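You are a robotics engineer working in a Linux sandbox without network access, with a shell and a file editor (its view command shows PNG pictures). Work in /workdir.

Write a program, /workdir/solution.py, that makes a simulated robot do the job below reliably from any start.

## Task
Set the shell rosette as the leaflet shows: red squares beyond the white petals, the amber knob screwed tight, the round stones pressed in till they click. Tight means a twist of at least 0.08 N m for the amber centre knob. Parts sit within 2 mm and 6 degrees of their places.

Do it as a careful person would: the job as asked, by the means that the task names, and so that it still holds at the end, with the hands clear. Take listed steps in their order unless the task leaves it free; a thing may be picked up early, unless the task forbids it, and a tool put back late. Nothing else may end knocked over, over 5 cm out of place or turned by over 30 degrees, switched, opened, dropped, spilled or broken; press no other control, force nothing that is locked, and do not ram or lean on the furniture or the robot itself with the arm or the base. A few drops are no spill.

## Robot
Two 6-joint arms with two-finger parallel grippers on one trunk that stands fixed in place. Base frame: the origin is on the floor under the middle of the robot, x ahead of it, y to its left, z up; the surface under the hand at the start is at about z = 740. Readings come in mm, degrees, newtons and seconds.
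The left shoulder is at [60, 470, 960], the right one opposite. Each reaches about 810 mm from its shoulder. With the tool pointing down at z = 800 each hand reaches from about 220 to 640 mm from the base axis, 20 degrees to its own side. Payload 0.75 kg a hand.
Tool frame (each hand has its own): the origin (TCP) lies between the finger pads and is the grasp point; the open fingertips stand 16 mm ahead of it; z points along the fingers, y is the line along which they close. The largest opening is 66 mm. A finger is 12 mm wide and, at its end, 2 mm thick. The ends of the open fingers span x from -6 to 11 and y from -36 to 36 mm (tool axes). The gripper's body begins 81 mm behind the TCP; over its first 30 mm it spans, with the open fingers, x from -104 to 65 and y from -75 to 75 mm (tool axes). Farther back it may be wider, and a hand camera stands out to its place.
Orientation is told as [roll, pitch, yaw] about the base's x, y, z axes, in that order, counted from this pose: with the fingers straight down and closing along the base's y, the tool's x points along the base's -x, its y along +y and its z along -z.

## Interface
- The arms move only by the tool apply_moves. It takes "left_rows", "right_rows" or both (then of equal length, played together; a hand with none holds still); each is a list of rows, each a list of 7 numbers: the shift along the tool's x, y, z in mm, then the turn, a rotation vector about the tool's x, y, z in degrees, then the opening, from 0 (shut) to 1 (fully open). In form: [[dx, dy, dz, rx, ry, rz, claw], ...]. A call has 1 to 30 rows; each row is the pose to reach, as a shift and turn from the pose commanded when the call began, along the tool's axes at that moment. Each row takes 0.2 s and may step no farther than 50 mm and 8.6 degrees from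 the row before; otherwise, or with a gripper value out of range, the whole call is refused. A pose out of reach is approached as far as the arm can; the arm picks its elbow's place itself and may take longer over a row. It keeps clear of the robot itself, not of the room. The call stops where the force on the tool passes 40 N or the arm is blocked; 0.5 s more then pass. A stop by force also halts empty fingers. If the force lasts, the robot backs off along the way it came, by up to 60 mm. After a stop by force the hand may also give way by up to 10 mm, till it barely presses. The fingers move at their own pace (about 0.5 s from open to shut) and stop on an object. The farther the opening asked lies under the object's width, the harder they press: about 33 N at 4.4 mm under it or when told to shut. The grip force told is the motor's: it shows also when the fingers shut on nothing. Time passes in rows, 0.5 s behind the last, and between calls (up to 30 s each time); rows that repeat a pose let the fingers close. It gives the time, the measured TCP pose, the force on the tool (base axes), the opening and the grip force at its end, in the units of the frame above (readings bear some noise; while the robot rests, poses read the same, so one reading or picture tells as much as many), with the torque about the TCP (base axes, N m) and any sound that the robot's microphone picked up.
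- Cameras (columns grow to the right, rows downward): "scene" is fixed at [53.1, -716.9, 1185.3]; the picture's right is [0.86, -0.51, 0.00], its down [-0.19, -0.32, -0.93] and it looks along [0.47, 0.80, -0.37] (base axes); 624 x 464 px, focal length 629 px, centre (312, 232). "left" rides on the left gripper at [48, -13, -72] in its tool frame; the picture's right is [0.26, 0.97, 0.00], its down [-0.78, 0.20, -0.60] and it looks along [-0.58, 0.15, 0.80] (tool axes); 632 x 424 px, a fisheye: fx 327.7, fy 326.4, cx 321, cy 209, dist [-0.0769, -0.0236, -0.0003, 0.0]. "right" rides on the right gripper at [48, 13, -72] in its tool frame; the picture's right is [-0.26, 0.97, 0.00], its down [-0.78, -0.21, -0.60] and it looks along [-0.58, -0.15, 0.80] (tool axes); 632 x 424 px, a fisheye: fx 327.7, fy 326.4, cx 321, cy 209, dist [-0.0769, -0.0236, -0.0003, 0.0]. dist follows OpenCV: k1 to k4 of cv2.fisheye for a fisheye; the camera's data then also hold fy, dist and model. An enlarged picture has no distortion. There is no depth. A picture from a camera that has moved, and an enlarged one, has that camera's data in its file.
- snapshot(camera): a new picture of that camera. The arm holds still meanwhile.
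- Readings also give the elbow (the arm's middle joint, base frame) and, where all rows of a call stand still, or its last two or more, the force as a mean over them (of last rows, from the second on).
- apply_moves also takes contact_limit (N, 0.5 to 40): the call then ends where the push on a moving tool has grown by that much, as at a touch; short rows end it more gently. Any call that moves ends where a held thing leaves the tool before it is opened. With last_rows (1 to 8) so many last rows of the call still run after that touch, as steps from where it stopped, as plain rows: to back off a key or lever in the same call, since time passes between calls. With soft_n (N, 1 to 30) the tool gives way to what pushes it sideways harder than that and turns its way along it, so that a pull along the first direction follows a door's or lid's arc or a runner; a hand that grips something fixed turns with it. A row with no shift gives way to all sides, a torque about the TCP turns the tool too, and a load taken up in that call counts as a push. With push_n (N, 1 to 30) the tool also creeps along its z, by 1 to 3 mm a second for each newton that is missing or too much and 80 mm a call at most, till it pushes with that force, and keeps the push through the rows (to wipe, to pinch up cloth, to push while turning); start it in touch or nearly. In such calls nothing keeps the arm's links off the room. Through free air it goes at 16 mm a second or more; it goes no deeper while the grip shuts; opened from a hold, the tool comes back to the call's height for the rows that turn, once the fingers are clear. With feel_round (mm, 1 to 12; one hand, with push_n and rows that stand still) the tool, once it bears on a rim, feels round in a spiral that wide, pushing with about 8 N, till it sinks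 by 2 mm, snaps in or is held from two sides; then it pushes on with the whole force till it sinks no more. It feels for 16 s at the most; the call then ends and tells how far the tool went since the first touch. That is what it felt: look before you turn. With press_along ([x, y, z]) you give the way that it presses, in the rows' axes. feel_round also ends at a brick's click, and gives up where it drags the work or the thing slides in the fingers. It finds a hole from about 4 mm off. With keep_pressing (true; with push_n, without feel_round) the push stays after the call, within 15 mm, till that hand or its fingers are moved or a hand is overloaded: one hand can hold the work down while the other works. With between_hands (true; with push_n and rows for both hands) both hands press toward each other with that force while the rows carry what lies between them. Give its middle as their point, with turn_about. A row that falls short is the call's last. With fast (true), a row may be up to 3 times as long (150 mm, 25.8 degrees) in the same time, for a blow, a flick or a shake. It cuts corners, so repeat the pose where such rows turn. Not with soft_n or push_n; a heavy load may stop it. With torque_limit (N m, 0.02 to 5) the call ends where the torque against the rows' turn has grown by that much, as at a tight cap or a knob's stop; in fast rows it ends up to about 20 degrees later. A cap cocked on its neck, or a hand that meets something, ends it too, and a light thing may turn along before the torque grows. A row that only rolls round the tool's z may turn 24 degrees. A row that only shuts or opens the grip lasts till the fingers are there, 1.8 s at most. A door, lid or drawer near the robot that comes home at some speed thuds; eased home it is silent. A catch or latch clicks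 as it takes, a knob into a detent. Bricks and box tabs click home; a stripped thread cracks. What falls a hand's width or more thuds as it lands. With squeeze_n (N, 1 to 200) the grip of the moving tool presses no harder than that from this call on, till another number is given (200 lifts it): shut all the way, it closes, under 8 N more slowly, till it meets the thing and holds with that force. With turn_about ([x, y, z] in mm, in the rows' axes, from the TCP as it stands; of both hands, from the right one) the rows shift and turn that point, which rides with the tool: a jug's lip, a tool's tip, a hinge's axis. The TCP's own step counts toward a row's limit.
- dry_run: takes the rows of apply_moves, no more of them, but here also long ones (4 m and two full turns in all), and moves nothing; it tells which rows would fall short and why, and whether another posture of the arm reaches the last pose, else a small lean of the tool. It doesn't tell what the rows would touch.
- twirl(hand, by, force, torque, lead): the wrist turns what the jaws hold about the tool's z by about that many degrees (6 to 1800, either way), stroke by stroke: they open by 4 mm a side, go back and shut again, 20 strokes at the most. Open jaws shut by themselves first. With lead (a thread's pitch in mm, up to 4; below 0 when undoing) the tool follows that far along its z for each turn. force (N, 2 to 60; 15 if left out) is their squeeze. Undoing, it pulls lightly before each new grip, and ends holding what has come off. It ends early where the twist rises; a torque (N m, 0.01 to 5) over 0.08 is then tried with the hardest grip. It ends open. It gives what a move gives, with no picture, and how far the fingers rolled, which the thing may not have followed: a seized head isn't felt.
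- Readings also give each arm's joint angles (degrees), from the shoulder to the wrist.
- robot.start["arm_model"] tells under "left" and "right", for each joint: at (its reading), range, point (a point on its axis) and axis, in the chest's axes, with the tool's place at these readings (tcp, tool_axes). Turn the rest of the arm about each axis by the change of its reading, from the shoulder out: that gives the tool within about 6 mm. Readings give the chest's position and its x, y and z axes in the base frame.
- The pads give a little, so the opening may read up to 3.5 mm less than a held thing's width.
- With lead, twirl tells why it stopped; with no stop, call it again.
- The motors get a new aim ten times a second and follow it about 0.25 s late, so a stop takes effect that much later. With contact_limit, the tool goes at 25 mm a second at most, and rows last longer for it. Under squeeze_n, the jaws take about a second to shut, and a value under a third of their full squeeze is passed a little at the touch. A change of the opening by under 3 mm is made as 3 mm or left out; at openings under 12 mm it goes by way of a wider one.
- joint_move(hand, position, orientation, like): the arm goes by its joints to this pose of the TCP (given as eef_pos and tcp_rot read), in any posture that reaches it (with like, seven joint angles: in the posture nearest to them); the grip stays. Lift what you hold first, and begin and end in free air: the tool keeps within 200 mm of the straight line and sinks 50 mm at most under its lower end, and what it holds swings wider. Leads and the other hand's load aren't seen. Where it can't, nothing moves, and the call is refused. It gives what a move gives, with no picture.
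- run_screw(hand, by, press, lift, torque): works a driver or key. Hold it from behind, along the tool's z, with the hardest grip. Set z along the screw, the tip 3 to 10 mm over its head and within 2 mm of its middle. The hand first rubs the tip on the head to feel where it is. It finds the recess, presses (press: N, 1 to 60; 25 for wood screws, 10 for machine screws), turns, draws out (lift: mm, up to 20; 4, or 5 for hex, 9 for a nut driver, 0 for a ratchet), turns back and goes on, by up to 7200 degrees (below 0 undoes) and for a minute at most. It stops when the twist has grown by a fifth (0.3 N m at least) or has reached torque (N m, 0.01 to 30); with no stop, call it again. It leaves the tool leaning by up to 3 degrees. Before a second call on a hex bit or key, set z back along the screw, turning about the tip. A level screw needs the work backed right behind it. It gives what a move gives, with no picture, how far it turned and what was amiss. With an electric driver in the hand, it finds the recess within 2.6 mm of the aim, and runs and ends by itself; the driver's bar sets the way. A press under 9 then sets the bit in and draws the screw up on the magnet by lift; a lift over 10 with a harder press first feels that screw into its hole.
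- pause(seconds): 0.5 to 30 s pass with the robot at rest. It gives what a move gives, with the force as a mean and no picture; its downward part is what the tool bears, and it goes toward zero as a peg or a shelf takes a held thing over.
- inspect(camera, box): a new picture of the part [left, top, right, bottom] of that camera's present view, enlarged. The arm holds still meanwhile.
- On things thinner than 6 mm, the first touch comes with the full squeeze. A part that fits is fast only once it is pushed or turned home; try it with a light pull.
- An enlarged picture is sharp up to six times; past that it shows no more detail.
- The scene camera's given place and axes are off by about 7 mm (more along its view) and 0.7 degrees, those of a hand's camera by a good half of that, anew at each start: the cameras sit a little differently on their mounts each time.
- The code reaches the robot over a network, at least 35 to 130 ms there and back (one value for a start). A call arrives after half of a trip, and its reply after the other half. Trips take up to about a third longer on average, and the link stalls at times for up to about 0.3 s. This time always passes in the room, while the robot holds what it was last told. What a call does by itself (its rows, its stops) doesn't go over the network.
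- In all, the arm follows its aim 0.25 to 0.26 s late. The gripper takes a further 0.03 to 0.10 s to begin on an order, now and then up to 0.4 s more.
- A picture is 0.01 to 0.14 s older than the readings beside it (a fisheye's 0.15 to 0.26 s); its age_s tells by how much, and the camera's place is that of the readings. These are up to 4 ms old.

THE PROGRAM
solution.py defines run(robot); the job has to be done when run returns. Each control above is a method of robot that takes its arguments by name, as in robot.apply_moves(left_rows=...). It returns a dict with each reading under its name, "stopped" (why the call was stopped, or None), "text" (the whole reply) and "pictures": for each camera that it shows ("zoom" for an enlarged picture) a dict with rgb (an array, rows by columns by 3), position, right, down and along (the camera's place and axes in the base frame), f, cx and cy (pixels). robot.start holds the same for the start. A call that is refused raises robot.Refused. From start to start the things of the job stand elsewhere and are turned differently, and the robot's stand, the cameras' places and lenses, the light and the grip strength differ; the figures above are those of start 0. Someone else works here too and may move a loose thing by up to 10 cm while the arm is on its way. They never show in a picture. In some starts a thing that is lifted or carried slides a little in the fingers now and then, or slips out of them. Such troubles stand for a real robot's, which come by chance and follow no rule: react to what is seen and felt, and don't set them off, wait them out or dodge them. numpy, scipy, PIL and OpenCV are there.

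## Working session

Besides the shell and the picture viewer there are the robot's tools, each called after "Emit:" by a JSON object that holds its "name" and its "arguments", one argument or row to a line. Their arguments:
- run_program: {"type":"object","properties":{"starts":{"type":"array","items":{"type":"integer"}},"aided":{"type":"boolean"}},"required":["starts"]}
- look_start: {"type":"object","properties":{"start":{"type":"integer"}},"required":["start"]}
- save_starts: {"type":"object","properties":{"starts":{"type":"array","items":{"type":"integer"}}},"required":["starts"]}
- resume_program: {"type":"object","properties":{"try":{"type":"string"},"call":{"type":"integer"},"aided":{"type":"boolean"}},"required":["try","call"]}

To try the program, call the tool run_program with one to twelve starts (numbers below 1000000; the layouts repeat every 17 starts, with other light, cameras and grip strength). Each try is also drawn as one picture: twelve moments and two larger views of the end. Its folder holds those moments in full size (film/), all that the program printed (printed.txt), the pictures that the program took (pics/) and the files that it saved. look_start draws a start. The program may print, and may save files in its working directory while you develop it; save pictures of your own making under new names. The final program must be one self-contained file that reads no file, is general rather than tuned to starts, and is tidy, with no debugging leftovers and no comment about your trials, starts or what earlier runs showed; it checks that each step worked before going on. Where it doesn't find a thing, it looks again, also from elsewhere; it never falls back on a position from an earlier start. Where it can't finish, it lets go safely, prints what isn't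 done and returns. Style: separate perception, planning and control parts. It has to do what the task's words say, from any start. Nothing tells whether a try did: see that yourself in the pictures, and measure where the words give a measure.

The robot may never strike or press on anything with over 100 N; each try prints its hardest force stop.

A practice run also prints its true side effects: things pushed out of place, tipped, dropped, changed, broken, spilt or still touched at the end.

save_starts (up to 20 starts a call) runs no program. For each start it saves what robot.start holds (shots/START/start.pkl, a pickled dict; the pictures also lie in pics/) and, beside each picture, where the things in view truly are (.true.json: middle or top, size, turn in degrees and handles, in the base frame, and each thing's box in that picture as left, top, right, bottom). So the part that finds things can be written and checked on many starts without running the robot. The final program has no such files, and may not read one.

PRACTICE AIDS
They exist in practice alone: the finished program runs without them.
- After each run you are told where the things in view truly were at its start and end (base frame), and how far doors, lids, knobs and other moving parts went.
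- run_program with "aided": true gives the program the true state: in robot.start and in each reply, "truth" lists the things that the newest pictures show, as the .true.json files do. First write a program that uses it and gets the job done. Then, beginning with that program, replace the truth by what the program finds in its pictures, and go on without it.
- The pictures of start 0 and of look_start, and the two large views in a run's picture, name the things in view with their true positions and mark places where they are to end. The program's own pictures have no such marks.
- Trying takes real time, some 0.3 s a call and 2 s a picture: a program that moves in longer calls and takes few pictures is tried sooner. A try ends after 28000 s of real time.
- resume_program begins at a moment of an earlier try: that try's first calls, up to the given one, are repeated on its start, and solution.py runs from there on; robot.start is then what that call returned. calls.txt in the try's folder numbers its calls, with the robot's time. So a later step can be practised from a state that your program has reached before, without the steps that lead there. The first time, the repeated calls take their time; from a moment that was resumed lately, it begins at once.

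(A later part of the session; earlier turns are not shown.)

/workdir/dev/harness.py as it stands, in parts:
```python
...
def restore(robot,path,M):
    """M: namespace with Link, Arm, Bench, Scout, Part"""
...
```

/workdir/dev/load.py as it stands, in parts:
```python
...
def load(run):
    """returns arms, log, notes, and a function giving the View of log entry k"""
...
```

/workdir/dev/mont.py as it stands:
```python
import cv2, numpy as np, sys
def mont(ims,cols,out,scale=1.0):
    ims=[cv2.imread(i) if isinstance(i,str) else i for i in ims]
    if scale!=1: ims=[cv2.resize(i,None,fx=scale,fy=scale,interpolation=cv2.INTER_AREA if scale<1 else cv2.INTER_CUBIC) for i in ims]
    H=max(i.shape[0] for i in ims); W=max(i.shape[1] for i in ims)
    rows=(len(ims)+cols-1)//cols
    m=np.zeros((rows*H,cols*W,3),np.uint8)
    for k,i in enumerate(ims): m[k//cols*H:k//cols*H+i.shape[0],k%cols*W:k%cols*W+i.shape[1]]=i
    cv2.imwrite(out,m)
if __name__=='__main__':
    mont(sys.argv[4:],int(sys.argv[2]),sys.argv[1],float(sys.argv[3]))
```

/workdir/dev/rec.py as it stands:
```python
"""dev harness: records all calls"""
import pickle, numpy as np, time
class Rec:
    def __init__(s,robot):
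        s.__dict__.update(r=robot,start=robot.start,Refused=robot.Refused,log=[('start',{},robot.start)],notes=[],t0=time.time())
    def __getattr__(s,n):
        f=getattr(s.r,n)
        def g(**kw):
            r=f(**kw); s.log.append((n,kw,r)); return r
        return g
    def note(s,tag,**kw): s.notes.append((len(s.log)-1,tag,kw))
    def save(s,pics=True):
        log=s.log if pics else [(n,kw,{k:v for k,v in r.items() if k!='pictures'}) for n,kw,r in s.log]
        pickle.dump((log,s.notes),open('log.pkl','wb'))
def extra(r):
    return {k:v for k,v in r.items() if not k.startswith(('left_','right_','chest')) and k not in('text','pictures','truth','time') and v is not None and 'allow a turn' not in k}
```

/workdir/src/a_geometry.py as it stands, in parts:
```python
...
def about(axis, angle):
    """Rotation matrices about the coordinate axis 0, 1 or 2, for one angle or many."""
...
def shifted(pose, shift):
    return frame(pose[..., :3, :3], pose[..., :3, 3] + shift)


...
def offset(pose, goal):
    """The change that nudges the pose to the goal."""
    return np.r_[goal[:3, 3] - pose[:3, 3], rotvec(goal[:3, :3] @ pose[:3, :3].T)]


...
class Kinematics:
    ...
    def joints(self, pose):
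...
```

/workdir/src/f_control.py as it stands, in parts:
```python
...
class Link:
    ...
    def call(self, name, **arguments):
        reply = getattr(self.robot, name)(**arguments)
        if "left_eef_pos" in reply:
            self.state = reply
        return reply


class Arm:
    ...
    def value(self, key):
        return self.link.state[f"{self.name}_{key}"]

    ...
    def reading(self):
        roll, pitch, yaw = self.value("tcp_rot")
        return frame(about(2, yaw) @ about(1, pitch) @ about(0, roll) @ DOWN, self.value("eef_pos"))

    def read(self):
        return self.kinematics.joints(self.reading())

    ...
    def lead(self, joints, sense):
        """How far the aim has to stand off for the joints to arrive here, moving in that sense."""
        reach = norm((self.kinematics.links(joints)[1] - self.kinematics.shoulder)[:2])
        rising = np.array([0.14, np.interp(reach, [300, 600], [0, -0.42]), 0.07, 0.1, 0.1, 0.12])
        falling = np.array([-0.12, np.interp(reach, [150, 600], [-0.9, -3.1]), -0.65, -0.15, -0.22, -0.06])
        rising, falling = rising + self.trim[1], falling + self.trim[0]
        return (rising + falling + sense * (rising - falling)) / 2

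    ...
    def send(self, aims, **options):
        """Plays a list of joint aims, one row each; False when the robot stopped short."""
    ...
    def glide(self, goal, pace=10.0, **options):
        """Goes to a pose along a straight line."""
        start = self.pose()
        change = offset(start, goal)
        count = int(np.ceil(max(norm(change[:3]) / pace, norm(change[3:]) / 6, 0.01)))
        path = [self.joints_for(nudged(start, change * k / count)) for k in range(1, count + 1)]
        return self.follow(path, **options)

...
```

```bash
cd /workdir; python3 - <<'E'
import pickle,numpy as np,matplotlib; matplotlib.use('Agg'); import matplotlib.pyplot as P
E
python3 - <<'E'
import pickle,numpy as np
D=pickle.load(open('/workdir/runs/012_start5/D.pkl','rb')); f=lambda v:' '.join(f'{x:5.2f}' for x in v)
for j in (1,2,4,0):
    R=[d for d in D if d[0].startswith(f'{j} ')]
    for h in (R[:16],R[16:]):
        print(j,'read ',f([d[2][j]-h[0][2][j] for d in h])); print('  resid',f([d[1][j]-d[2][j] for d in h]))
        print('  others',f(h[-1][2]-h[0][2]))
for d in D:
    if d[0].startswith('ramp'): print(d[0],f(d[1]-d[2]))
print([round(d[3],1) for d in D[:5]])
E
```

```text
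1 read   0.00  0.67  0.71  0.72  0.73  0.74  0.80  0.77  0.73  0.93  0.90  0.99  0.99  1.19  1.21  1.24
  resid -0.14 -0.74 -0.71 -0.65 -0.59 -0.53 -0.53 -0.42 -0.31 -0.44 -0.34 -0.36 -0.29 -0.42 -0.37 -0.40
  others  0.09  1.24 -0.28 -0.16 -0.08  0.09
1 read   0.00 -0.12 -0.16 -0.17 -0.33 -0.38 -0.41 -0.44 -0.47 -0.61 -0.65 -0.77 -0.77 -0.86 -1.27 -1.38
  resid -3.10 -3.05 -3.08 -3.14 -3.05 -3.08 -3.11 -3.15 -3.19 -3.12 -3.15 -3.10 -3.17 -3.15 -2.81 -2.70
  others -0.18 -1.38  0.07  0.10  0.22 -0.14
2 read   0.00 -0.04  0.53  0.64  0.59  0.71  0.63  0.71  0.70  0.97  1.01  1.09  0.98  1.41  1.57  1.50
  resid  0.04  0.15 -0.34 -0.39 -0.27 -0.31 -0.16 -0.18 -0.10 -0.29 -0.27 -0.28 -0.09 -0.45 -0.55 -0.48
  others -0.01  0.32  1.50  0.07 -0.40  0.08
2 read   0.00 -0.27 -0.55 -0.58 -0.57 -0.44 -0.49 -1.19 -1.27 -1.26 -1.37 -1.29 -1.32 -1.20 -1.51 -1.73
  resid -0.92 -0.72 -0.51 -0.55 -0.63 -0.83 -0.85 -0.22 -0.21 -0.29 -0.25 -0.40 -0.44 -0.62 -0.38 -0.17
  others  0.11  0.30 -1.73  0.03  0.11  0.06
4 read   0.00  0.14  0.11  0.08  0.13  0.10  0.09 -0.01  0.03  0.04  0.64  0.82  0.73  0.85  0.76  0.74
  resid -0.17 -0.25 -0.14 -0.04 -0.02  0.08  0.15  0.33  0.36  0.41 -0.11 -0.22 -0.06 -0.11  0.05  0.07
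  others -0.03 -0.43  0.52  0.05  0.74 -0.05
4 read   0.00  0.05 -0.63 -0.65 -0.51 -0.69 -0.63 -0.60 -0.56 -0.56 -1.07 -1.15 -1.21 -1.17 -1.23 -1.19
  resid -0.70 -0.82 -0.21 -0.27 -0.47 -0.37 -0.50 -0.60 -0.70 -0.77 -0.33 -0.32 -0.33 -0.45 -0.46 -0.50
  others  0.04  0.39 -0.12 -0.03 -1.19  0.03
0 read   0.00  0.08  0.15  0.20  0.21  0.26  0.32  0.37  0.50  0.58  0.69  0.67  0.67  0.69  0.73  0.81
  resid -0.03 -0.04 -0.04 -0.02  0.04  0.06  0.07  0.09  0.03  0.02 -0.02  0.07  0.14  0.19  0.22  0.14
  others  0.81 -0.41 -0.07  0.20  0.52 -0.12
0 read   0.00 -0.03 -0.14 -0.21 -0.33 -0.31 -0.42 -0.44 -0.54 -0.59 -0.73 -0.98 -0.98 -1.02 -1.02 -1.05
  resid -0.10 -0.14 -0.10 -0.10 -0.05 -0.13 -0.09 -0.15 -0.12 -0.14 -0.07  0.11  0.04  0.01 -0.06 -0.02
  others -1.05  0.63 -0.46  0.03  0.25 -0.17
ramp 1  0.16 -0.68 -0.02 -0.23  0.13  0.48
ramp 1 -0.07  0.04 -1.23 -0.38  0.80  0.33
ramp 1  0.37  0.46 -1.74 -0.49  0.86  0.60
ramp 1 -0.07  0.33 -1.24 -0.23  0.34  0.36
ramp 3 -0.20 -0.05 -0.54 -0.15  0.25  0.00
ramp 3 -0.14 -0.33  0.31 -0.15 -0.32  0.13
ramp 3 -0.32 -0.61  0.64 -0.14 -0.38  0.05
ramp 3 -0.10 -0.96  1.47 -0.10 -1.06  0.12
ramp 10 -0.07 -0.32 -0.08 -0.32 -0.18  0.16
ramp 10 -0.05 -0.56  0.57 -0.36 -0.40  0.26
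ramp 10 -0.14 -0.58  0.22 -0.12 -0.06 -0.16
ramp 10  0.03 -0.20 -0.17 -0.39  0.07  0.38
[271.0, 271.8, 272.7, 273.5, 274.4]Traceback (most recent call last):
  File "<stdin>", line 1, in <module>
ModuleNotFoundError: No module named 'matplotlib'
```

```bash
cd /workdir; python3 - <<'E'
import pickle,numpy as np
D=pickle.load(open('/workdir/runs/012_start5/D.pkl','rb')); f=lambda v:' '.join(f'{x:6.2f}' for x in v)
for d in D:
    if d[0].startswith('ramp'): print(d[0],f(d[2]),'|',f(d[5]),'|',f(d[4]))
print(f(D[-1][1]))
for d in D[32:48]: print(d[0],f(d[2]),'|',f(d[5]),'|',f(d[4]))
E
```

```text
ramp 1 -45.88  47.85  58.23   3.35  72.11  78.50 |  45.90  47.80   0.00  58.30  -3.40  72.10 -78.60 |  -6.90   7.80   0.40
ramp 1 -45.66  47.13  59.43   3.50  71.43  78.65 |  45.70  47.10   0.00  59.50  -3.60  71.40 -78.70 |   3.20  -3.00   3.30
ramp 1 -46.10  46.70  59.95   3.61  71.38  78.38 |  46.10  46.60   0.00  60.10  -3.60  71.30 -78.40 |   0.70  -0.50   3.10
ramp 1 -45.65  46.83  59.44   3.35  71.90  78.62 |  45.70  46.80   0.00  59.40  -3.40  71.90 -78.60 |   4.90  -3.50   3.10
ramp 3 -45.53  47.21  58.74   3.27  71.98  78.98 |  45.50  47.20   0.00  58.80  -3.30  72.00 -79.00 |   3.00  -3.80   4.10
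ramp 3 -45.59  47.49  57.89   3.27  72.56  78.85 |  45.60  47.50   0.00  57.80  -3.40  72.60 -78.90 |   3.00  -3.90   3.00
ramp 3 -45.41  47.77  57.56   3.27  72.61  78.93 |  45.40  47.80   0.00  57.50  -3.40  72.70 -79.00 |   3.40  -3.70   4.40
ramp 3 -45.62  48.12  56.73   3.22  73.29  78.86 |  45.70  48.10   0.00  56.80  -3.30  73.20 -78.80 |   2.50  -1.50   3.80
ramp 10 -45.65  47.49  58.28   3.44  72.41  78.82 |  45.60  47.40   0.00  58.40  -3.50  72.40 -78.90 |  -3.20   4.40   1.60
ramp 10 -45.67  47.73  57.63   3.48  72.63  78.71 |  45.70  47.70   0.00  57.70  -3.50  72.60 -78.80 |   3.30  -3.90   4.40
ramp 10 -45.58  47.75  57.98   3.24  72.30  79.14 |  45.60  47.70   0.00  58.10  -3.30  72.30 -79.10 |  -0.80   1.40   2.70
ramp 10 -45.76  47.36  58.37   3.51  72.17  78.60 |  45.80  47.30   0.00  58.40  -3.50  72.10 -78.60 |   3.20  -3.50   5.00
-45.73  47.17  58.20   3.12  72.24  78.98
2 start -45.74  47.34  58.76   3.13  72.51  79.30 |  45.80  47.30   0.00  58.80  -3.20  72.40 -79.30 |   1.70  -1.20   3.00
2 step 1 -45.72  47.45  58.72   3.11  72.53  79.32 |  45.80  47.40   0.00  58.90  -3.20  72.40 -79.30 |   0.70  -0.60   2.60
2 step 1 -45.77  47.47  59.29   3.17  72.27  79.22 |  45.80  47.40   0.00  59.40  -3.20  72.20 -79.30 |   4.00  -3.80   2.00
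2 step 1 -45.77  47.44  59.40   3.17  72.18  79.23 |  45.80  47.40   0.00  59.40  -3.20  72.20 -79.30 |   0.60   0.30   3.10
2 step 1 -45.77  47.49  59.35   3.17  72.19  79.23 |  45.80  47.40   0.00  59.40  -3.20  72.20 -79.30 |   1.90  -2.80   3.70
2 step 1 -45.75  47.46  59.47   3.06  72.08  79.37 |  45.80  47.40   0.00  59.50  -3.10  72.10 -79.30 |  -2.10   2.20   3.00
2 step 1 -45.74  47.52  59.39   3.04  72.19  79.39 |  45.80  47.50   0.00  59.50  -3.10  72.10 -79.30 |   0.70  -0.80   2.20
2 step 1 -45.73  47.51  59.47   3.04  72.12  79.40 |  45.70  47.50   0.00  59.50  -3.10  72.10 -79.30 |   1.20  -0.90   2.30
2 step 1 -45.75  47.53  59.46   3.13  72.22  79.35 |  45.70  47.50   0.00  59.50  -3.10  72.10 -79.30 |   0.60  -0.60   3.30
2 step 1 -45.73  47.57  59.73   3.11  72.02  79.36 |  45.70  47.50   0.00  59.80  -3.10  72.00 -79.30 |   4.50  -4.80   4.40
2 step 1 -45.71  47.58  59.77   2.99  72.04  79.41 |  45.70  47.50   0.00  59.80  -3.10  72.00 -79.40 |  -3.30   1.50   1.40
2 step 1 -45.69  47.56  59.85   2.99  71.99  79.42 |  45.70  47.50   0.00  59.80  -3.10  72.10 -79.40 |   1.30  -1.90   2.50
2 step 1 -45.70  47.64  59.74   2.97  72.12  79.43 |  45.70  47.60   0.00  59.90  -3.10  72.10 -79.40 |   1.80  -1.40   3.20
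2 step 1 -45.72  47.58  60.17   3.03  72.06  79.37 |  45.70  47.60   0.00  60.20  -3.10  72.00 -79.40 |   5.20  -5.00   2.50
2 step 1 -45.73  47.55  60.33   3.13  71.95  79.32 |  45.70  47.60   0.00  60.30  -3.10  72.00 -79.40 |   2.10  -1.30   1.80
2 pause -45.75  47.66  60.26   3.20  72.11  79.38 |  45.80  47.60   0.00  60.30  -3.30  72.00 -79.40 |   0.70   0.30   1.10
```

```bash
cd /workdir; cat > solution.py <<'E'
import sys; sys.path[:0]=['/workdir/src','/workdir/dev']
from harness import *
from h_hands import *
def run(robot):
  robot,S,more=restore(robot,'/workdir/runs/011_start5/ck_120.pkl',globals())
  try:
    arm=S.arms[0]; arm.trim*=0; arm.glide(shifted(arm.pose(),20*EZ),free=False); q0=arm.joints(); D=[]; K=arm.kinematics
    def rec(tag): D.append((tag,arm.aim.copy(),arm.read(),arm.link.state['time'],arm.reading(),K.pose(arm.aim)))
    A=q0-arm.errors[:6]+arm.lead(q0,np.array([-1,1,1,-1,-1,1])); B=A+[.8,-4,-2,.8,2,0]
    def ramp(to,n,rest): arm.send(list(np.linspace(arm.aim,to,n+1)[1:])+[to]*rest)
    for n,rest in ((2,1),(2,8),(10,1)):
      for k in range(6):
        ramp(B,n,rest); ramp(A,n,rest); rec(f'ramp {n} {rest}')
    for k in range(8): ramp(A,1,0); rec('still')
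    def jm(q):
        pose=K.pose(q); m=pose[:3,:3]@DOWN; arm.aim=q
        arm.link.call('joint_move',hand='left',position=pose[:3,3].tolist(),orientation=np.degrees([np.arctan2(m[2,1],m[2,2]),-np.arcsin(m[2,0]),np.arctan2(m[1,0],m[0,0])]).tolist(),like=arm.value('joint angles'))
    for k in range(6): jm(B); jm(A); rec('jm')
    for k in range(6): arm.link.call('pause',seconds=1); rec('pause')
    for k in range(6):
        ramp(B,3,0); arm.send(list(np.linspace(B,A,5)[1:])+[A],contact_limit=30); rec('limit')
    pickle.dump(D,open('D.pkl','wb'))
  finally: robot.save()
E
```

```text
(no output)
```

Emit:
{"name": "resume_program", "arguments": {
  "try": "011_start5",
  "call": 120,
  "aided": true
}}

```text
start 5: the program ran to its end; ended at 404 s after 75 calls; force stops 0; side effects: none; picture: runs/013_start5/film.png
truly, at the start (base frame, mm): round plaque middle [480.0, 127.0, 764.0], turned -90.0 degrees; white shell petal middle [455.0, 376.0, 757.0], turned 55.0 degrees; red square stone middle [519.0, -145.0, 757.0], turned 8.0 degrees; pink shell petal middle [359.0, 319.0, 757.0], turned -100.0 degrees; blue square stone middle [440.0, -74.0, 757.0], turned 56.0 degrees; white shell petal middle [360.0, 390.0, 757.0], turned 144.0 degrees; red square stone middle [399.0, -170.0, 757.0], turned -31.0 degrees; pink shell petal middle [552.0, 335.0, 757.0], turned -144.0 degrees; blue square stone middle [556.0, -65.0, 757.0], turned -150.0 degrees; white shell petal middle [613.0, 355.0, 747.0], turned 88.0 degrees; red square stone middle [555.0, -175.0, 757.0], turned 123.0 degrees; pink shell petal middle [465.0, 307.0, 757.0], turned 175.0 degrees; blue square stone middle [460.0, -26.0, 757.0], turned -28.0 degrees;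 teal round stone middle [265.0, 299.0, 747.0], turned 27.0 degrees; teal round stone middle [267.0, 217.0, 747.0], turned 124.0 degrees; teal round stone middle [269.0, 171.0, 752.0], turned 177.0 degrees
truly, at the end (base frame, mm): round plaque middle [480.0, 127.0, 764.0], turned -90.0 degrees; white shell petal middle [459.0, 89.0, 777.0], turned -120.0 degrees; red square stone middle [519.0, -145.0, 757.0], turned 8.0 degrees; pink shell petal middle [359.0, 319.0, 757.0], turned -100.0 degrees; blue square stone middle [440.0, -74.0, 757.0], turned 56.0 degrees; white shell petal middle [360.0, 390.0, 757.0], turned 144.0 degrees; red square stone middle [399.0, -170.0, 757.0], turned -31.0 degrees; pink shell petal middle [552.0, 335.0, 757.0], turned -144.0 degrees; blue square stone middle [556.0, -65.0, 757.0], turned -150.0 degrees; white shell petal middle [613.0, 355.0, 747.0], turned 88.0 degrees; red square stone middle [555.0, -175.0, 757.0], turned 123.0 degrees; pink shell petal middle [465.0, 307.0, 757.0], turned 175.0 degrees; blue square stone middle [460.0, -26.0, 757.0], turned -28.0 degrees; teal round stone middle [265.0, 299.0, 747.0], turned 27.0 degrees; teal round stone middle [267.0, 217.0, 747.0], turned 124.0 degrees; teal round stone middle [269.0, 171.0, 752.0], turned 177.0 degrees
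resumed; drift 0.20000000000004547
```

```bash
cd /workdir; cat > tmp/sh.py <<'E'
import sys; sys.path[:0]=['/workdir/dev']
from load import *
D=pickle.load(open(f'/workdir/runs/{sys.argv[1]}/D.pkl','rb')); f=lambda v:' '.join(f'{x:5.2f}' for x in v)
for d in D:
    R=about(2,-d[1][0]); e=offset(d[5],d[4]); print(f'{d[0]:10s}',f(d[1]-d[2]),'|',f(R@e[:3]),'|',f(R@e[3:]))
E
python3 tmp/sh.py 013_start5
```

```text
ramp 2 1   -0.19 -0.92  0.68 -0.15 -0.77  0.05 | -1.34  2.38 -5.41 |  0.15  1.00  0.23
ramp 2 1   -0.35 -0.77  1.10 -0.12 -0.91 -0.05 |  0.48  3.81 -1.91 |  0.13  0.59  0.31
ramp 2 1   -0.20 -0.33  0.21 -0.14 -0.37 -0.07 | -0.99  2.45 -2.11 |  0.14  0.49  0.11
ramp 2 1   -0.35 -0.51  0.37 -0.04 -0.33 -0.04 | -0.51  3.52 -3.11 |  0.04  0.48  0.31
ramp 2 1   -0.09 -0.72  0.72 -0.22 -0.60 -0.04 | -0.13  1.61 -3.31 |  0.23  0.61  0.01
ramp 2 1   -0.11 -0.54  0.35 -0.05 -0.29  0.09 | -0.48  1.26 -3.41 |  0.05  0.47  0.21
ramp 2 8   -0.22 -0.24 -0.42 -0.13  0.06  0.03 | -2.41  2.57 -4.41 |  0.13  0.59  0.21
ramp 2 8   -0.24 -0.40 -0.09 -0.13 -0.10  0.01 | -1.70  2.72 -4.31 |  0.13  0.59  0.21
ramp 2 8   -0.13 -0.73  0.26 -0.15 -0.02  0.02 | -0.41  1.75 -5.71 |  0.14  0.49  0.11
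ramp 2 8   -0.14 -0.49  0.18 -0.11 -0.38  0.09 | -1.55  1.74 -3.81 |  0.11  0.69  0.22
ramp 2 8   -0.16 -0.25  0.10 -0.14 -0.34 -0.03 | -1.27  2.02 -1.91 |  0.14  0.49  0.11
ramp 2 8   -0.16 -0.13 -0.13 -0.04 -0.22 -0.05 | -1.69  1.73 -1.91 |  0.05  0.47  0.11
ramp 10 1  -0.13 -0.27 -0.59 -0.14  0.27  0.04 | -2.60  1.65 -5.61 |  0.13  0.59  0.11
ramp 10 1  -0.10 -0.10 -0.55 -0.07  0.28  0.14 | -2.03  1.23 -3.81 |  0.06  0.38  0.20
ramp 10 1  -0.23 -0.28 -0.09  0.04  0.00 -0.04 | -1.06  2.10 -3.11 | -0.04  0.36  0.20
ramp 10 1  -0.08 -0.33 -0.21 -0.26  0.03  0.11 | -1.68  1.59 -4.21 |  0.24  0.51  0.11
ramp 10 1  -0.30 -0.11 -0.75 -0.07  0.48 -0.05 | -2.34  3.07 -4.81 |  0.06  0.38  0.20
ramp 10 1  -0.24 -0.45 -0.00  0.04  0.10 -0.04 | -0.70  2.17 -4.41 | -0.04  0.36  0.20
still      -0.23 -0.43 -0.13  0.04  0.21 -0.13 | -0.91  2.10 -4.81 | -0.04  0.36  0.10
still      -0.21 -0.54 -0.04  0.06  0.13 -0.12 | -0.98  1.89 -5.41 | -0.05  0.46  0.11
still      -0.21 -0.51 -0.16  0.05  0.21 -0.10 | -1.19  1.81 -5.71 | -0.05  0.46  0.11
still      -0.22 -0.50 -0.24  0.05  0.29 -0.11 | -1.34  1.95 -6.01 | -0.05  0.46  0.11
still      -0.22 -0.55 -0.20  0.07  0.20 -0.12 | -1.55  1.88 -6.31 | -0.07  0.56  0.11
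still      -0.21 -0.55 -0.24  0.07  0.24 -0.11 | -1.62  1.81 -6.51 | -0.07  0.56  0.11
still      -0.11 -0.59 -0.19 -0.14  0.19  0.05 | -1.61  1.52 -6.61 |  0.13  0.59  0.11
still      -0.10 -0.58 -0.24 -0.14  0.23  0.06 | -1.68  1.45 -6.81 |  0.13  0.59  0.11
jm         -0.23 -0.35  0.13 -0.05 -0.26  0.08 | -1.06  2.38 -2.71 |  0.04  0.48  0.31
jm         -0.15 -0.23  0.01 -0.27 -0.20  0.02 | -1.13  2.31 -2.11 |  0.26  0.41  0.11
jm         -0.22 -0.47  0.48 -0.12 -0.60  0.00 | -0.78  2.52 -2.11 |  0.13  0.59  0.21
jm         -0.20 -0.34  0.21 -0.15 -0.37  0.03 | -0.99  2.45 -2.21 |  0.14  0.49  0.21
jm         -0.19 -0.21 -0.08 -0.07 -0.09  0.02 | -1.20  2.09 -2.41 |  0.06  0.38  0.20
jm         -0.25 -0.21 -0.09 -0.06 -0.07 -0.03 | -1.20  2.66 -2.51 |  0.06  0.38  0.20
pause      -0.15 -0.28 -0.26 -0.15  0.05  0.01 | -1.76  1.95 -4.01 |  0.14  0.49  0.11
pause      -0.13 -0.34 -0.28 -0.13  0.03  0.03 | -2.04  1.66 -4.71 |  0.13  0.59  0.11
pause      -0.13 -0.36 -0.34 -0.12  0.01  0.02 | -2.46  1.65 -5.21 |  0.11  0.69  0.12
pause      -0.12 -0.36 -0.44 -0.12  0.11  0.04 | -2.60  1.51 -5.71 |  0.11  0.69  0.12
pause      -0.11 -0.45 -0.37 -0.10  0.03  0.04 | -2.74  1.37 -6.21 |  0.09  0.79  0.12
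pause      -0.10 -0.45 -0.43 -0.10  0.10 -0.05 | -2.81  1.29 -6.51 |  0.09  0.79  0.02
limit      -0.26 -0.05 -0.89 -0.12  0.26 -0.09 | -3.68  2.84 -5.01 |  0.11  0.69  0.12
limit      -0.21  0.04 -1.21 -0.14  0.58 -0.02 | -3.96  2.41 -5.71 |  0.13  0.59  0.11
limit      -0.22 -0.28 -0.85 -0.08  0.25 -0.05 | -4.03  2.34 -7.01 |  0.07  0.89  0.13
limit      -0.15 -0.51 -0.06 -0.09 -0.21 -0.12 | -2.18  1.80 -5.21 |  0.09  0.79  0.02
limit      -0.04 -0.21 -0.51 -0.20  0.42  0.14 | -1.54  1.03 -4.61 |  0.18  0.30  0.10
limit      -0.22 -0.36 -0.31  0.03  0.31 -0.11 | -1.27  2.02 -5.01 | -0.04  0.36  0.10
```

```bash
cd /workdir; ls; wc -l src/*.py dev/*.py; cat solution.py
```

```text
dev
pics
runs
shots
solution.py
src
start0
tmp
   143 src/a_geometry.py
   147 src/b_models.py
   194 src/c_plaque.py
   304 src/d_parts.py
   320 src/e_planning.py
   163 src/f_control.py
   199 src/g_scout.py
   112 src/h_hands.py
    38 dev/base.py
    16 dev/cal1.py
    40 dev/cal2.py
    29 dev/fitfinger.py
    55 dev/fitparts.py
    90 dev/fitplaque.py
    37 dev/harness.py
    32 dev/kin.py
    29 dev/load.py
    11 dev/mont.py
    89 dev/p1.py
     8 dev/pics.py
    16 dev/rec.py
    17 dev/tjoint.py
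    14 dev/tloc.py
    29 dev/tplan.py
    16 dev/vis0.py
    66 dev/x1.py
  2214 total
import sys; sys.path[:0]=['/workdir/src','/workdir/dev']
from harness import *
from h_hands import *
def run(robot):
  robot,S,more=restore(robot,'/workdir/runs/011_start5/ck_120.pkl',globals())
  try:
    arm=S.arms[0]; arm.trim*=0; arm.glide(shifted(arm.pose(),20*EZ),free=False); q0=arm.joints(); D=[]; K=arm.kinematics
    def rec(tag): D.append((tag,arm.aim.copy(),arm.read(),arm.link.state['time'],arm.reading(),K.pose(arm.aim)))
    A=q0-arm.errors[:6]+arm.lead(q0,np.array([-1,1,1,-1,-1,1])); B=A+[.8,-4,-2,.8,2,0]
    def ramp(to,n,rest): arm.send(list(np.linspace(arm.aim,to,n+1)[1:])+[to]*rest)
    for n,rest in ((2,1),(2,8),(10,1)):
      for k in range(6):
        ramp(B,n,rest); ramp(A,n,rest); rec(f'ramp {n} {rest}')
    for k in range(8): ramp(A,1,0); rec('still')
    def jm(q):
        pose=K.pose(q); m=pose[:3,:3]@DOWN; arm.aim=q
        arm.link.call('joint_move',hand='left',position=pose[:3,3].tolist(),orientation=np.degrees([np.arctan2(m[2,1],m[2,2]),-np.arcsin(m[2,0]),np.arctan2(m[1,0],m[0,0])]).tolist(),like=arm.value('joint angles'))
    for k in range(6): jm(B); jm(A); rec('jm')
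    for k in range(6): arm.link.call('pause',seconds=1); rec('pause')
    for k in range(6):
        ramp(B,3,0); arm.send(list(np.linspace(B,A,5)[1:])+[A],contact_limit=30); rec('limit')
    pickle.dump(D,open('D.pkl','wb'))
  finally: robot.save()
```

```bash
cd /workdir; cat src/a_geometry.py src/b_models.py
```

```text
"""Sets the shell rosette: knob, petals, round stones and squares, in the leaflet's order.

Lengths are in mm and angles in degrees; poses are 4 x 4 matrices in the base frame.
"""
import itertools

import cv2
import numpy as np
from scipy import ndimage, optimize

# ======================================================================================
# Geometry
# ======================================================================================

EX, EY, EZ = np.eye(3)
DOWN = np.diag([-1.0, 1.0, -1.0])
CUBE = np.array(list(itertools.product((-1, 1), repeat=3)))


def rot(vector):
    """Rotation matrix of a rotation vector."""
    return cv2.Rodrigues(np.radians(np.asarray(vector, float)))[0]


def rotvec(matrix):
    return np.degrees(cv2.Rodrigues(np.ascontiguousarray(matrix[:3, :3]))[0].ravel())


def about(axis, angle):
    """Rotation matrices about the coordinate axis 0, 1 or 2, for one angle or many."""
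    angle = np.radians(angle)
    i, j = (axis + 1) % 3, (axis + 2) % 3
    matrix = np.zeros(np.shape(angle) + (3, 3))
    matrix[..., axis, axis] = 1
    matrix[..., i, i] = matrix[..., j, j] = np.cos(angle)
    matrix[..., j, i] = np.sin(angle)
    matrix[..., i, j] = -matrix[..., j, i]
    return matrix


def frame(rotation=np.eye(3), place=(0, 0, 0)):
    shape = np.broadcast_shapes(np.shape(rotation)[:-2], np.shape(place)[:-1])
    pose = np.zeros(shape + (4, 4))
    pose[..., :3, :3], pose[..., :3, 3], pose[..., 3, 3] = rotation, place, 1
    return pose


def inv(pose):
    back = np.swapaxes(pose[..., :3, :3], -1, -2)
    return frame(back, -(back @ pose[..., :3, 3:])[..., 0])


def put(pose, points):
    return np.asarray(points) @ pose[:3, :3].T + pose[:3, 3]


def shifted(pose, shift):
    return frame(pose[..., :3, :3], pose[..., :3, 3] + shift)


def nudged(pose, change):
    """The pose shifted by change[:3] and turned about its own origin by change[3:]."""
    return frame(rot(change[3:6]) @ pose[:3, :3], pose[:3, 3] + change[:3])


def offset(pose, goal):
    """The change that nudges the pose to the goal."""
    return np.r_[goal[:3, 3] - pose[:3, 3], rotvec(goal[:3, :3] @ pose[:3, :3].T)]


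def norm(vector):
    return np.linalg.norm(vector, axis=-1)


def unit(vector):
    return vector / (norm(vector)[..., None] + 1e-12)


def heading(vector):
    return np.degrees(np.arctan2(vector[..., 1], vector[..., 0]))


def angle_between(a, b):
    return np.degrees(np.arccos(np.clip((unit(a) * unit(b)).sum(-1), -1, 1)))


def wrapped(angle, period=360):
    return (angle + period / 2) % period - period / 2


def grid(*axes):
    """All combinations of the given values, one array for each axis."""
    return [values.ravel() for values in np.meshgrid(*axes, indexing="ij")]


class Kinematics:
    """Waist, shoulder, elbow, forearm roll, wrist pitch and wrist roll of one arm."""

    LOW = np.array([-170, -95, 8, -165, 12, -168.0])
    HIGH = np.array([170, 66, 165, 165, 121, 168.0])
    FLANGE = about(1, -90) @ DOWN

    def __init__(self, model, chest):
        points = np.array(model["point"]) + chest
        upper = points[3] - points[1]
        self.shoulder = points[1]
        self.upper, self.fore = norm(upper), norm(points[5] - points[3])
        self.hand = norm(np.array(model["tcp"]) + chest - points[5])
        self.crank = np.degrees(np.arctan2(norm(upper[:2]), upper[2])) - model["at"][1]

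    def links(self, joints):
        """Elbow, wrist and the forearm's axes."""
        q = np.moveaxis(np.asarray(joints), -1, 0)
        waist = about(2, q[0])
        elbow = self.shoulder + self.upper * (waist @ about(1, q[1] + self.crank))[..., 2]
        forearm = waist @ about(1, q[1] + q[2] - 90)
        return elbow, elbow + self.fore * forearm[..., 0], forearm

    def pose(self, joints):
        q = np.moveaxis(np.asarray(joints), -1, 0)
        _, wrist, forearm = self.links(joints)
        axes = forearm @ about(0, q[3]) @ about(1, q[4]) @ about(0, q[5]) @ self.FLANGE
        return frame(axes, wrist + self.hand * axes[..., 2])

    def joints(self, pose):
        wrist = pose[..., :3, 3] - self.hand * pose[..., :3, 2] - self.shoulder
        span = np.clip(norm(wrist), 60, self.upper + self.fore - 0.01)
        slope = np.arctan2(norm(wrist[..., :2]), wrist[..., 2])
        lift, drop = (np.arccos((a * a + span * span - b * b) / (2 * a * span))
                      for a, b in ((self.upper, self.fore), (self.fore, self.upper)))
        waist, shoulder = heading(wrist), np.degrees(slope - lift) - self.crank
        pitch = np.degrees(slope + drop)
        forearm = about(2, waist) @ about(1, pitch - 90)
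        m = np.swapaxes(forearm, -1, -2) @ pose[..., :3, :3] @ self.FLANGE.T
        hand = np.degrees([np.arctan2(m[..., 1, 0], -m[..., 2, 0]),
                           np.arccos(np.clip(m[..., 0, 0], -1, 1)),
                           np.arctan2(m[..., 0, 1], m[..., 0, 2])])
        return np.stack([waist, shoulder, pitch - shoulder, *hand], -1)

    def slack(self, joints):
        """How far the joints are from their nearest limit; negative when out of reach."""
        room = np.minimum(joints - self.LOW, self.HIGH - joints).min(-1)
        return np.minimum(room, joints[..., 2] - self.crank - 16)
from a_geometry import *
# ======================================================================================
# The kit: shapes of the plaque and of the parts
# ======================================================================================

TABLE_Z, MAT_Z, RIM_Z = 740.0, 750.0, 775.0
RIM_HEIGHT, PLAQUE_RADIUS = 5.0, 105.0
LEAFLET_HALF, LEAFLET_HEIGHT, LEAFLET_SLOPE = 210.0, 280.0, 70.0
ROUND_ORBIT, SQUARE_ORBIT = 76.0, 82.0
PETAL_RIM = [18.229, 43.967, 4.489, -1.246, -0.202, 0.361, -0.084, -0.075, 0.095, -0.012,
             -0.034, 0.027, -0.007, -0.015]


def supported(support, phi):
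    """Points and normals of a convex outline in given directions, from its support function's series."""
    order = np.arange(len(support))
    normals = np.c_[np.cos(phi), np.sin(phi), 0 * phi]
    reach = np.cos(np.outer(phi, order)) @ support
    slide = -(np.sin(np.outer(phi, order)) * order) @ support
    return normals * reach[:, None] + np.cross(EZ, normals) * slide[:, None], normals


def outline(support, count):
    """The same at evenly spaced places."""
    phi = np.linspace(0, 2 * np.pi, 361)
    length = np.r_[0, np.cumsum(norm(np.diff(supported(support, phi)[0], axis=0)))]
    return supported(support, np.interp(np.linspace(0, length[-1], count, endpoint=False), length, phi))


def rim_edges():
    """Points and normals on the outer top edges of the 18 settings, in the plaque's frame."""
    normals = np.repeat(about(2, 45 + 90 * np.arange(4))[..., 0], 6, 0)
    along = np.tile(np.linspace(-7.5, 7.5, 6), 4)[:, None] * np.cross(EZ, normals)
    shapes = [(30, *outline([12.96, ROUND_ORBIT], 28)), (0, *outline(PETAL_RIM, 40)),
              (0, SQUARE_ORBIT * EX + 11.49 * normals + along, normals)]
    turned = [[values @ about(2, first + 60 * k).T for values in shape]
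              for first, *shape in shapes for k in range(6)]
    return [np.vstack(values) for values in zip(*turned)]


RIM, RIM_NORMALS = rim_edges()


def lofted(ring, layers, middle=0.0):
    """Corners of a body made of copies of one ring; a layer is a height, an inset and a scale."""
    points, normals = ring
    return np.vstack([(points - inset * normals - middle * EX) * scale + [middle, 0, height]
                      for height, inset, scale in layers])


def domed(bevel, wall, top, fullness, cap=1.0):
    """Layers of a bevelled wall with a dome on it."""
    dome = np.radians([8, 22, 38, 54, 70, 85])
    return [(0, bevel, 1), (bevel, 0, 1), (wall, 0, 1),
            *zip(wall + (top - wall) * np.sin(dome), 0 * dome, cap * np.cos(dome) ** fullness)]


def square_ring(half, corner):
    normals = about(2, np.add.outer(90 * np.arange(4), [0, 30, 60, 90]).ravel())[..., 0]
    centres = np.repeat(about(2, 45 + 90 * np.arange(4))[..., 0], 4, 0) * (half - corner) * 2 ** 0.5
    return centres + corner * normals, normals


def petal_ring():
    phi = np.r_[np.arange(0, 91, 11.25), np.arange(96.5, 123, 6.5), 132, 146, 162]
    return supported(np.r_[PETAL_RIM[0] - 2.55, 0, PETAL_RIM[2:]], np.radians(np.r_[phi, 180, -phi[:0:-1]]))


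class Shape:
    """A kind of part: a convex body standing on the origin, its symmetry and the ways it can rest."""

    def __init__(self, name, corners, folds, waist, flanks):
        self.name, self.corners, self.folds, self.waist = name, corners, folds, waist
        self.height = corners[:, 2].max()
        self.middle = np.array([0, 0, 0.45 * self.height])
        self.radius = norm(corners - self.middle).max()
        turn, slope = grid(np.arange(0, 360, 15), [-30, 0, 30, 60])
        self.normals = np.vstack([(about(2, turn) @ about(1, -slope))[..., 0], EZ, -EZ])
        self.levels = (self.normals @ corners.T).max(1)
        self.twins = frame(about(2, np.arange(folds) * 360 / folds))
        self.rests = np.array([self.resting(axes) for axes in
                               [np.eye(3), about(1, 180), *about(1, 90) @ about(2, -np.array(flanks))]])

    def resting(self, axes):
        """The pose with these axes that touches the level of the origin, with its middle above it."""
        return frame(axes, np.r_[-(axes @ self.middle)[:2], -(self.corners @ axes[2]).min()])

    def distance(self, points):
        """About how far points in the part's frame lie outside it."""
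        return (points @ self.normals.T - self.levels).max(-1)

    def lean(self, pose):
        """By how much a pose leans against the nearest way of resting."""
        ups = self.rests[:, 2, :3] @ self.twins[:, :3, :3]
        return angle_between(ups, pose[2, :3]).min()

    def upheld(self, pose):
        """The pose of a round part turned about its own axis till its y is level; others unchanged."""
        return pose @ frame(about(2, heading(pose[2, :3]))) if self.folds > 4 else pose

    def apart(self, pose, other):
        """How far the part's surface lies apart in two poses."""
        return self.distance(put(inv(pose) @ other, self.corners)).max()


STONE = domed(1.2, 10.7, 15, 0.7)
PETAL = Shape("petal", lofted(petal_ring(), STONE, -1), 1, 6.5, [-103, 103])
ROUND = Shape("round stone", lofted(outline([10.47], 32), STONE), 24, 6.5, [0])
SQUARE = Shape("square", lofted(square_ring(8.95, 2), STONE), 4, 6.5, [0])
KNOB = Shape("knob", lofted(outline([13.92], 32), domed(1.8, 19.3, 29.2, 1, 0.915)), 24, 11, [0])
SHAPES = {"amber": KNOB, "white": PETAL, "pink": PETAL, "teal": ROUND, "red": SQUARE, "blue": SQUARE}


def seats(colour):
    """Poses in the plaque's frame that the parts of one colour are to end in."""
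    shape = SHAPES[colour]
    orbit = {PETAL: PETAL_RIM[1], ROUND: ROUND_ORBIT, SQUARE: SQUARE_ORBIT, KNOB: 0}[shape]
    turns = {"amber": [0], "white": [0, 120, 240], "pink": [60, 180, 300], "teal": range(30, 360, 60),
             "red": [0, 120, 240], "blue": [60, 180, 300]}[colour]
    return frame(about(2, np.array(turns))) @ frame(about(2, 45 * (shape is SQUARE)), [orbit, 0, -RIM_HEIGHT])


def section(z, x_low, x_high, y_low, y_high):
    return np.array([[x, y, z] for x in (x_low, x_high) for y in (y_low, y_high)], float)


FULL_GAP, TIP = 66.0, np.array([3.5, 0, 16])
# One finger in the tool's frame, with y counted outward from half the opening.
FINGER_END = np.vstack([section(16, -1.46, 8.46, -0.16, 1.82), section(-20, -15.3, 17.4, 3.86, 3.86),
                        section(-20, -12, 14.9, 19.3, 19.3)])
FINGER_PIECES = [np.vstack([section(16.3, -1.9, 8.9, -0.5, 2.3), section(-28, -19, 20, 4.4, 24)]),
                 np.vstack([section(-28, -19, 20, 4.4, 24), section(-48, -25, 25, 5, 38)]),
                 np.vstack([section(-48, -25, 25, 5, 38), section(-72, -25, 25, 5, 38)])]
FINGER_POINTS = np.array([[np.interp(z, [-48, 16], x), np.interp(z, [-48, 16], y), z]
                          for z in (16, 11, 4, -6, -22, -48)
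                          for x in ([-25, -1.5], [0, 3.5], [25, 8.5]) for y in ([6, -0.2], [35, 1.9])])
HAND_POINTS = np.vstack([np.transpose(grid([-30, 35], [-75, -38, 0, 38, 75], [-81])),
                         np.transpose(grid([38, 66], [-28, 0, 28], [-60, -90])),
                         np.transpose(grid([-104, -70], [-25, 0, 25], [-81])),
                         np.transpose(grid([-115, 45], [-35, 35], [-125])),
                         np.transpose(grid([-40, 40], [-40, 40], [-210]))])


def hand_points(gap):
    """Points all over the hand, in the tool's frame; those of the fingers come first."""
    finger = FINGER_POINTS + EY * gap / 2
    return np.vstack([finger, finger * [1, -1, 1], HAND_POINTS])
```

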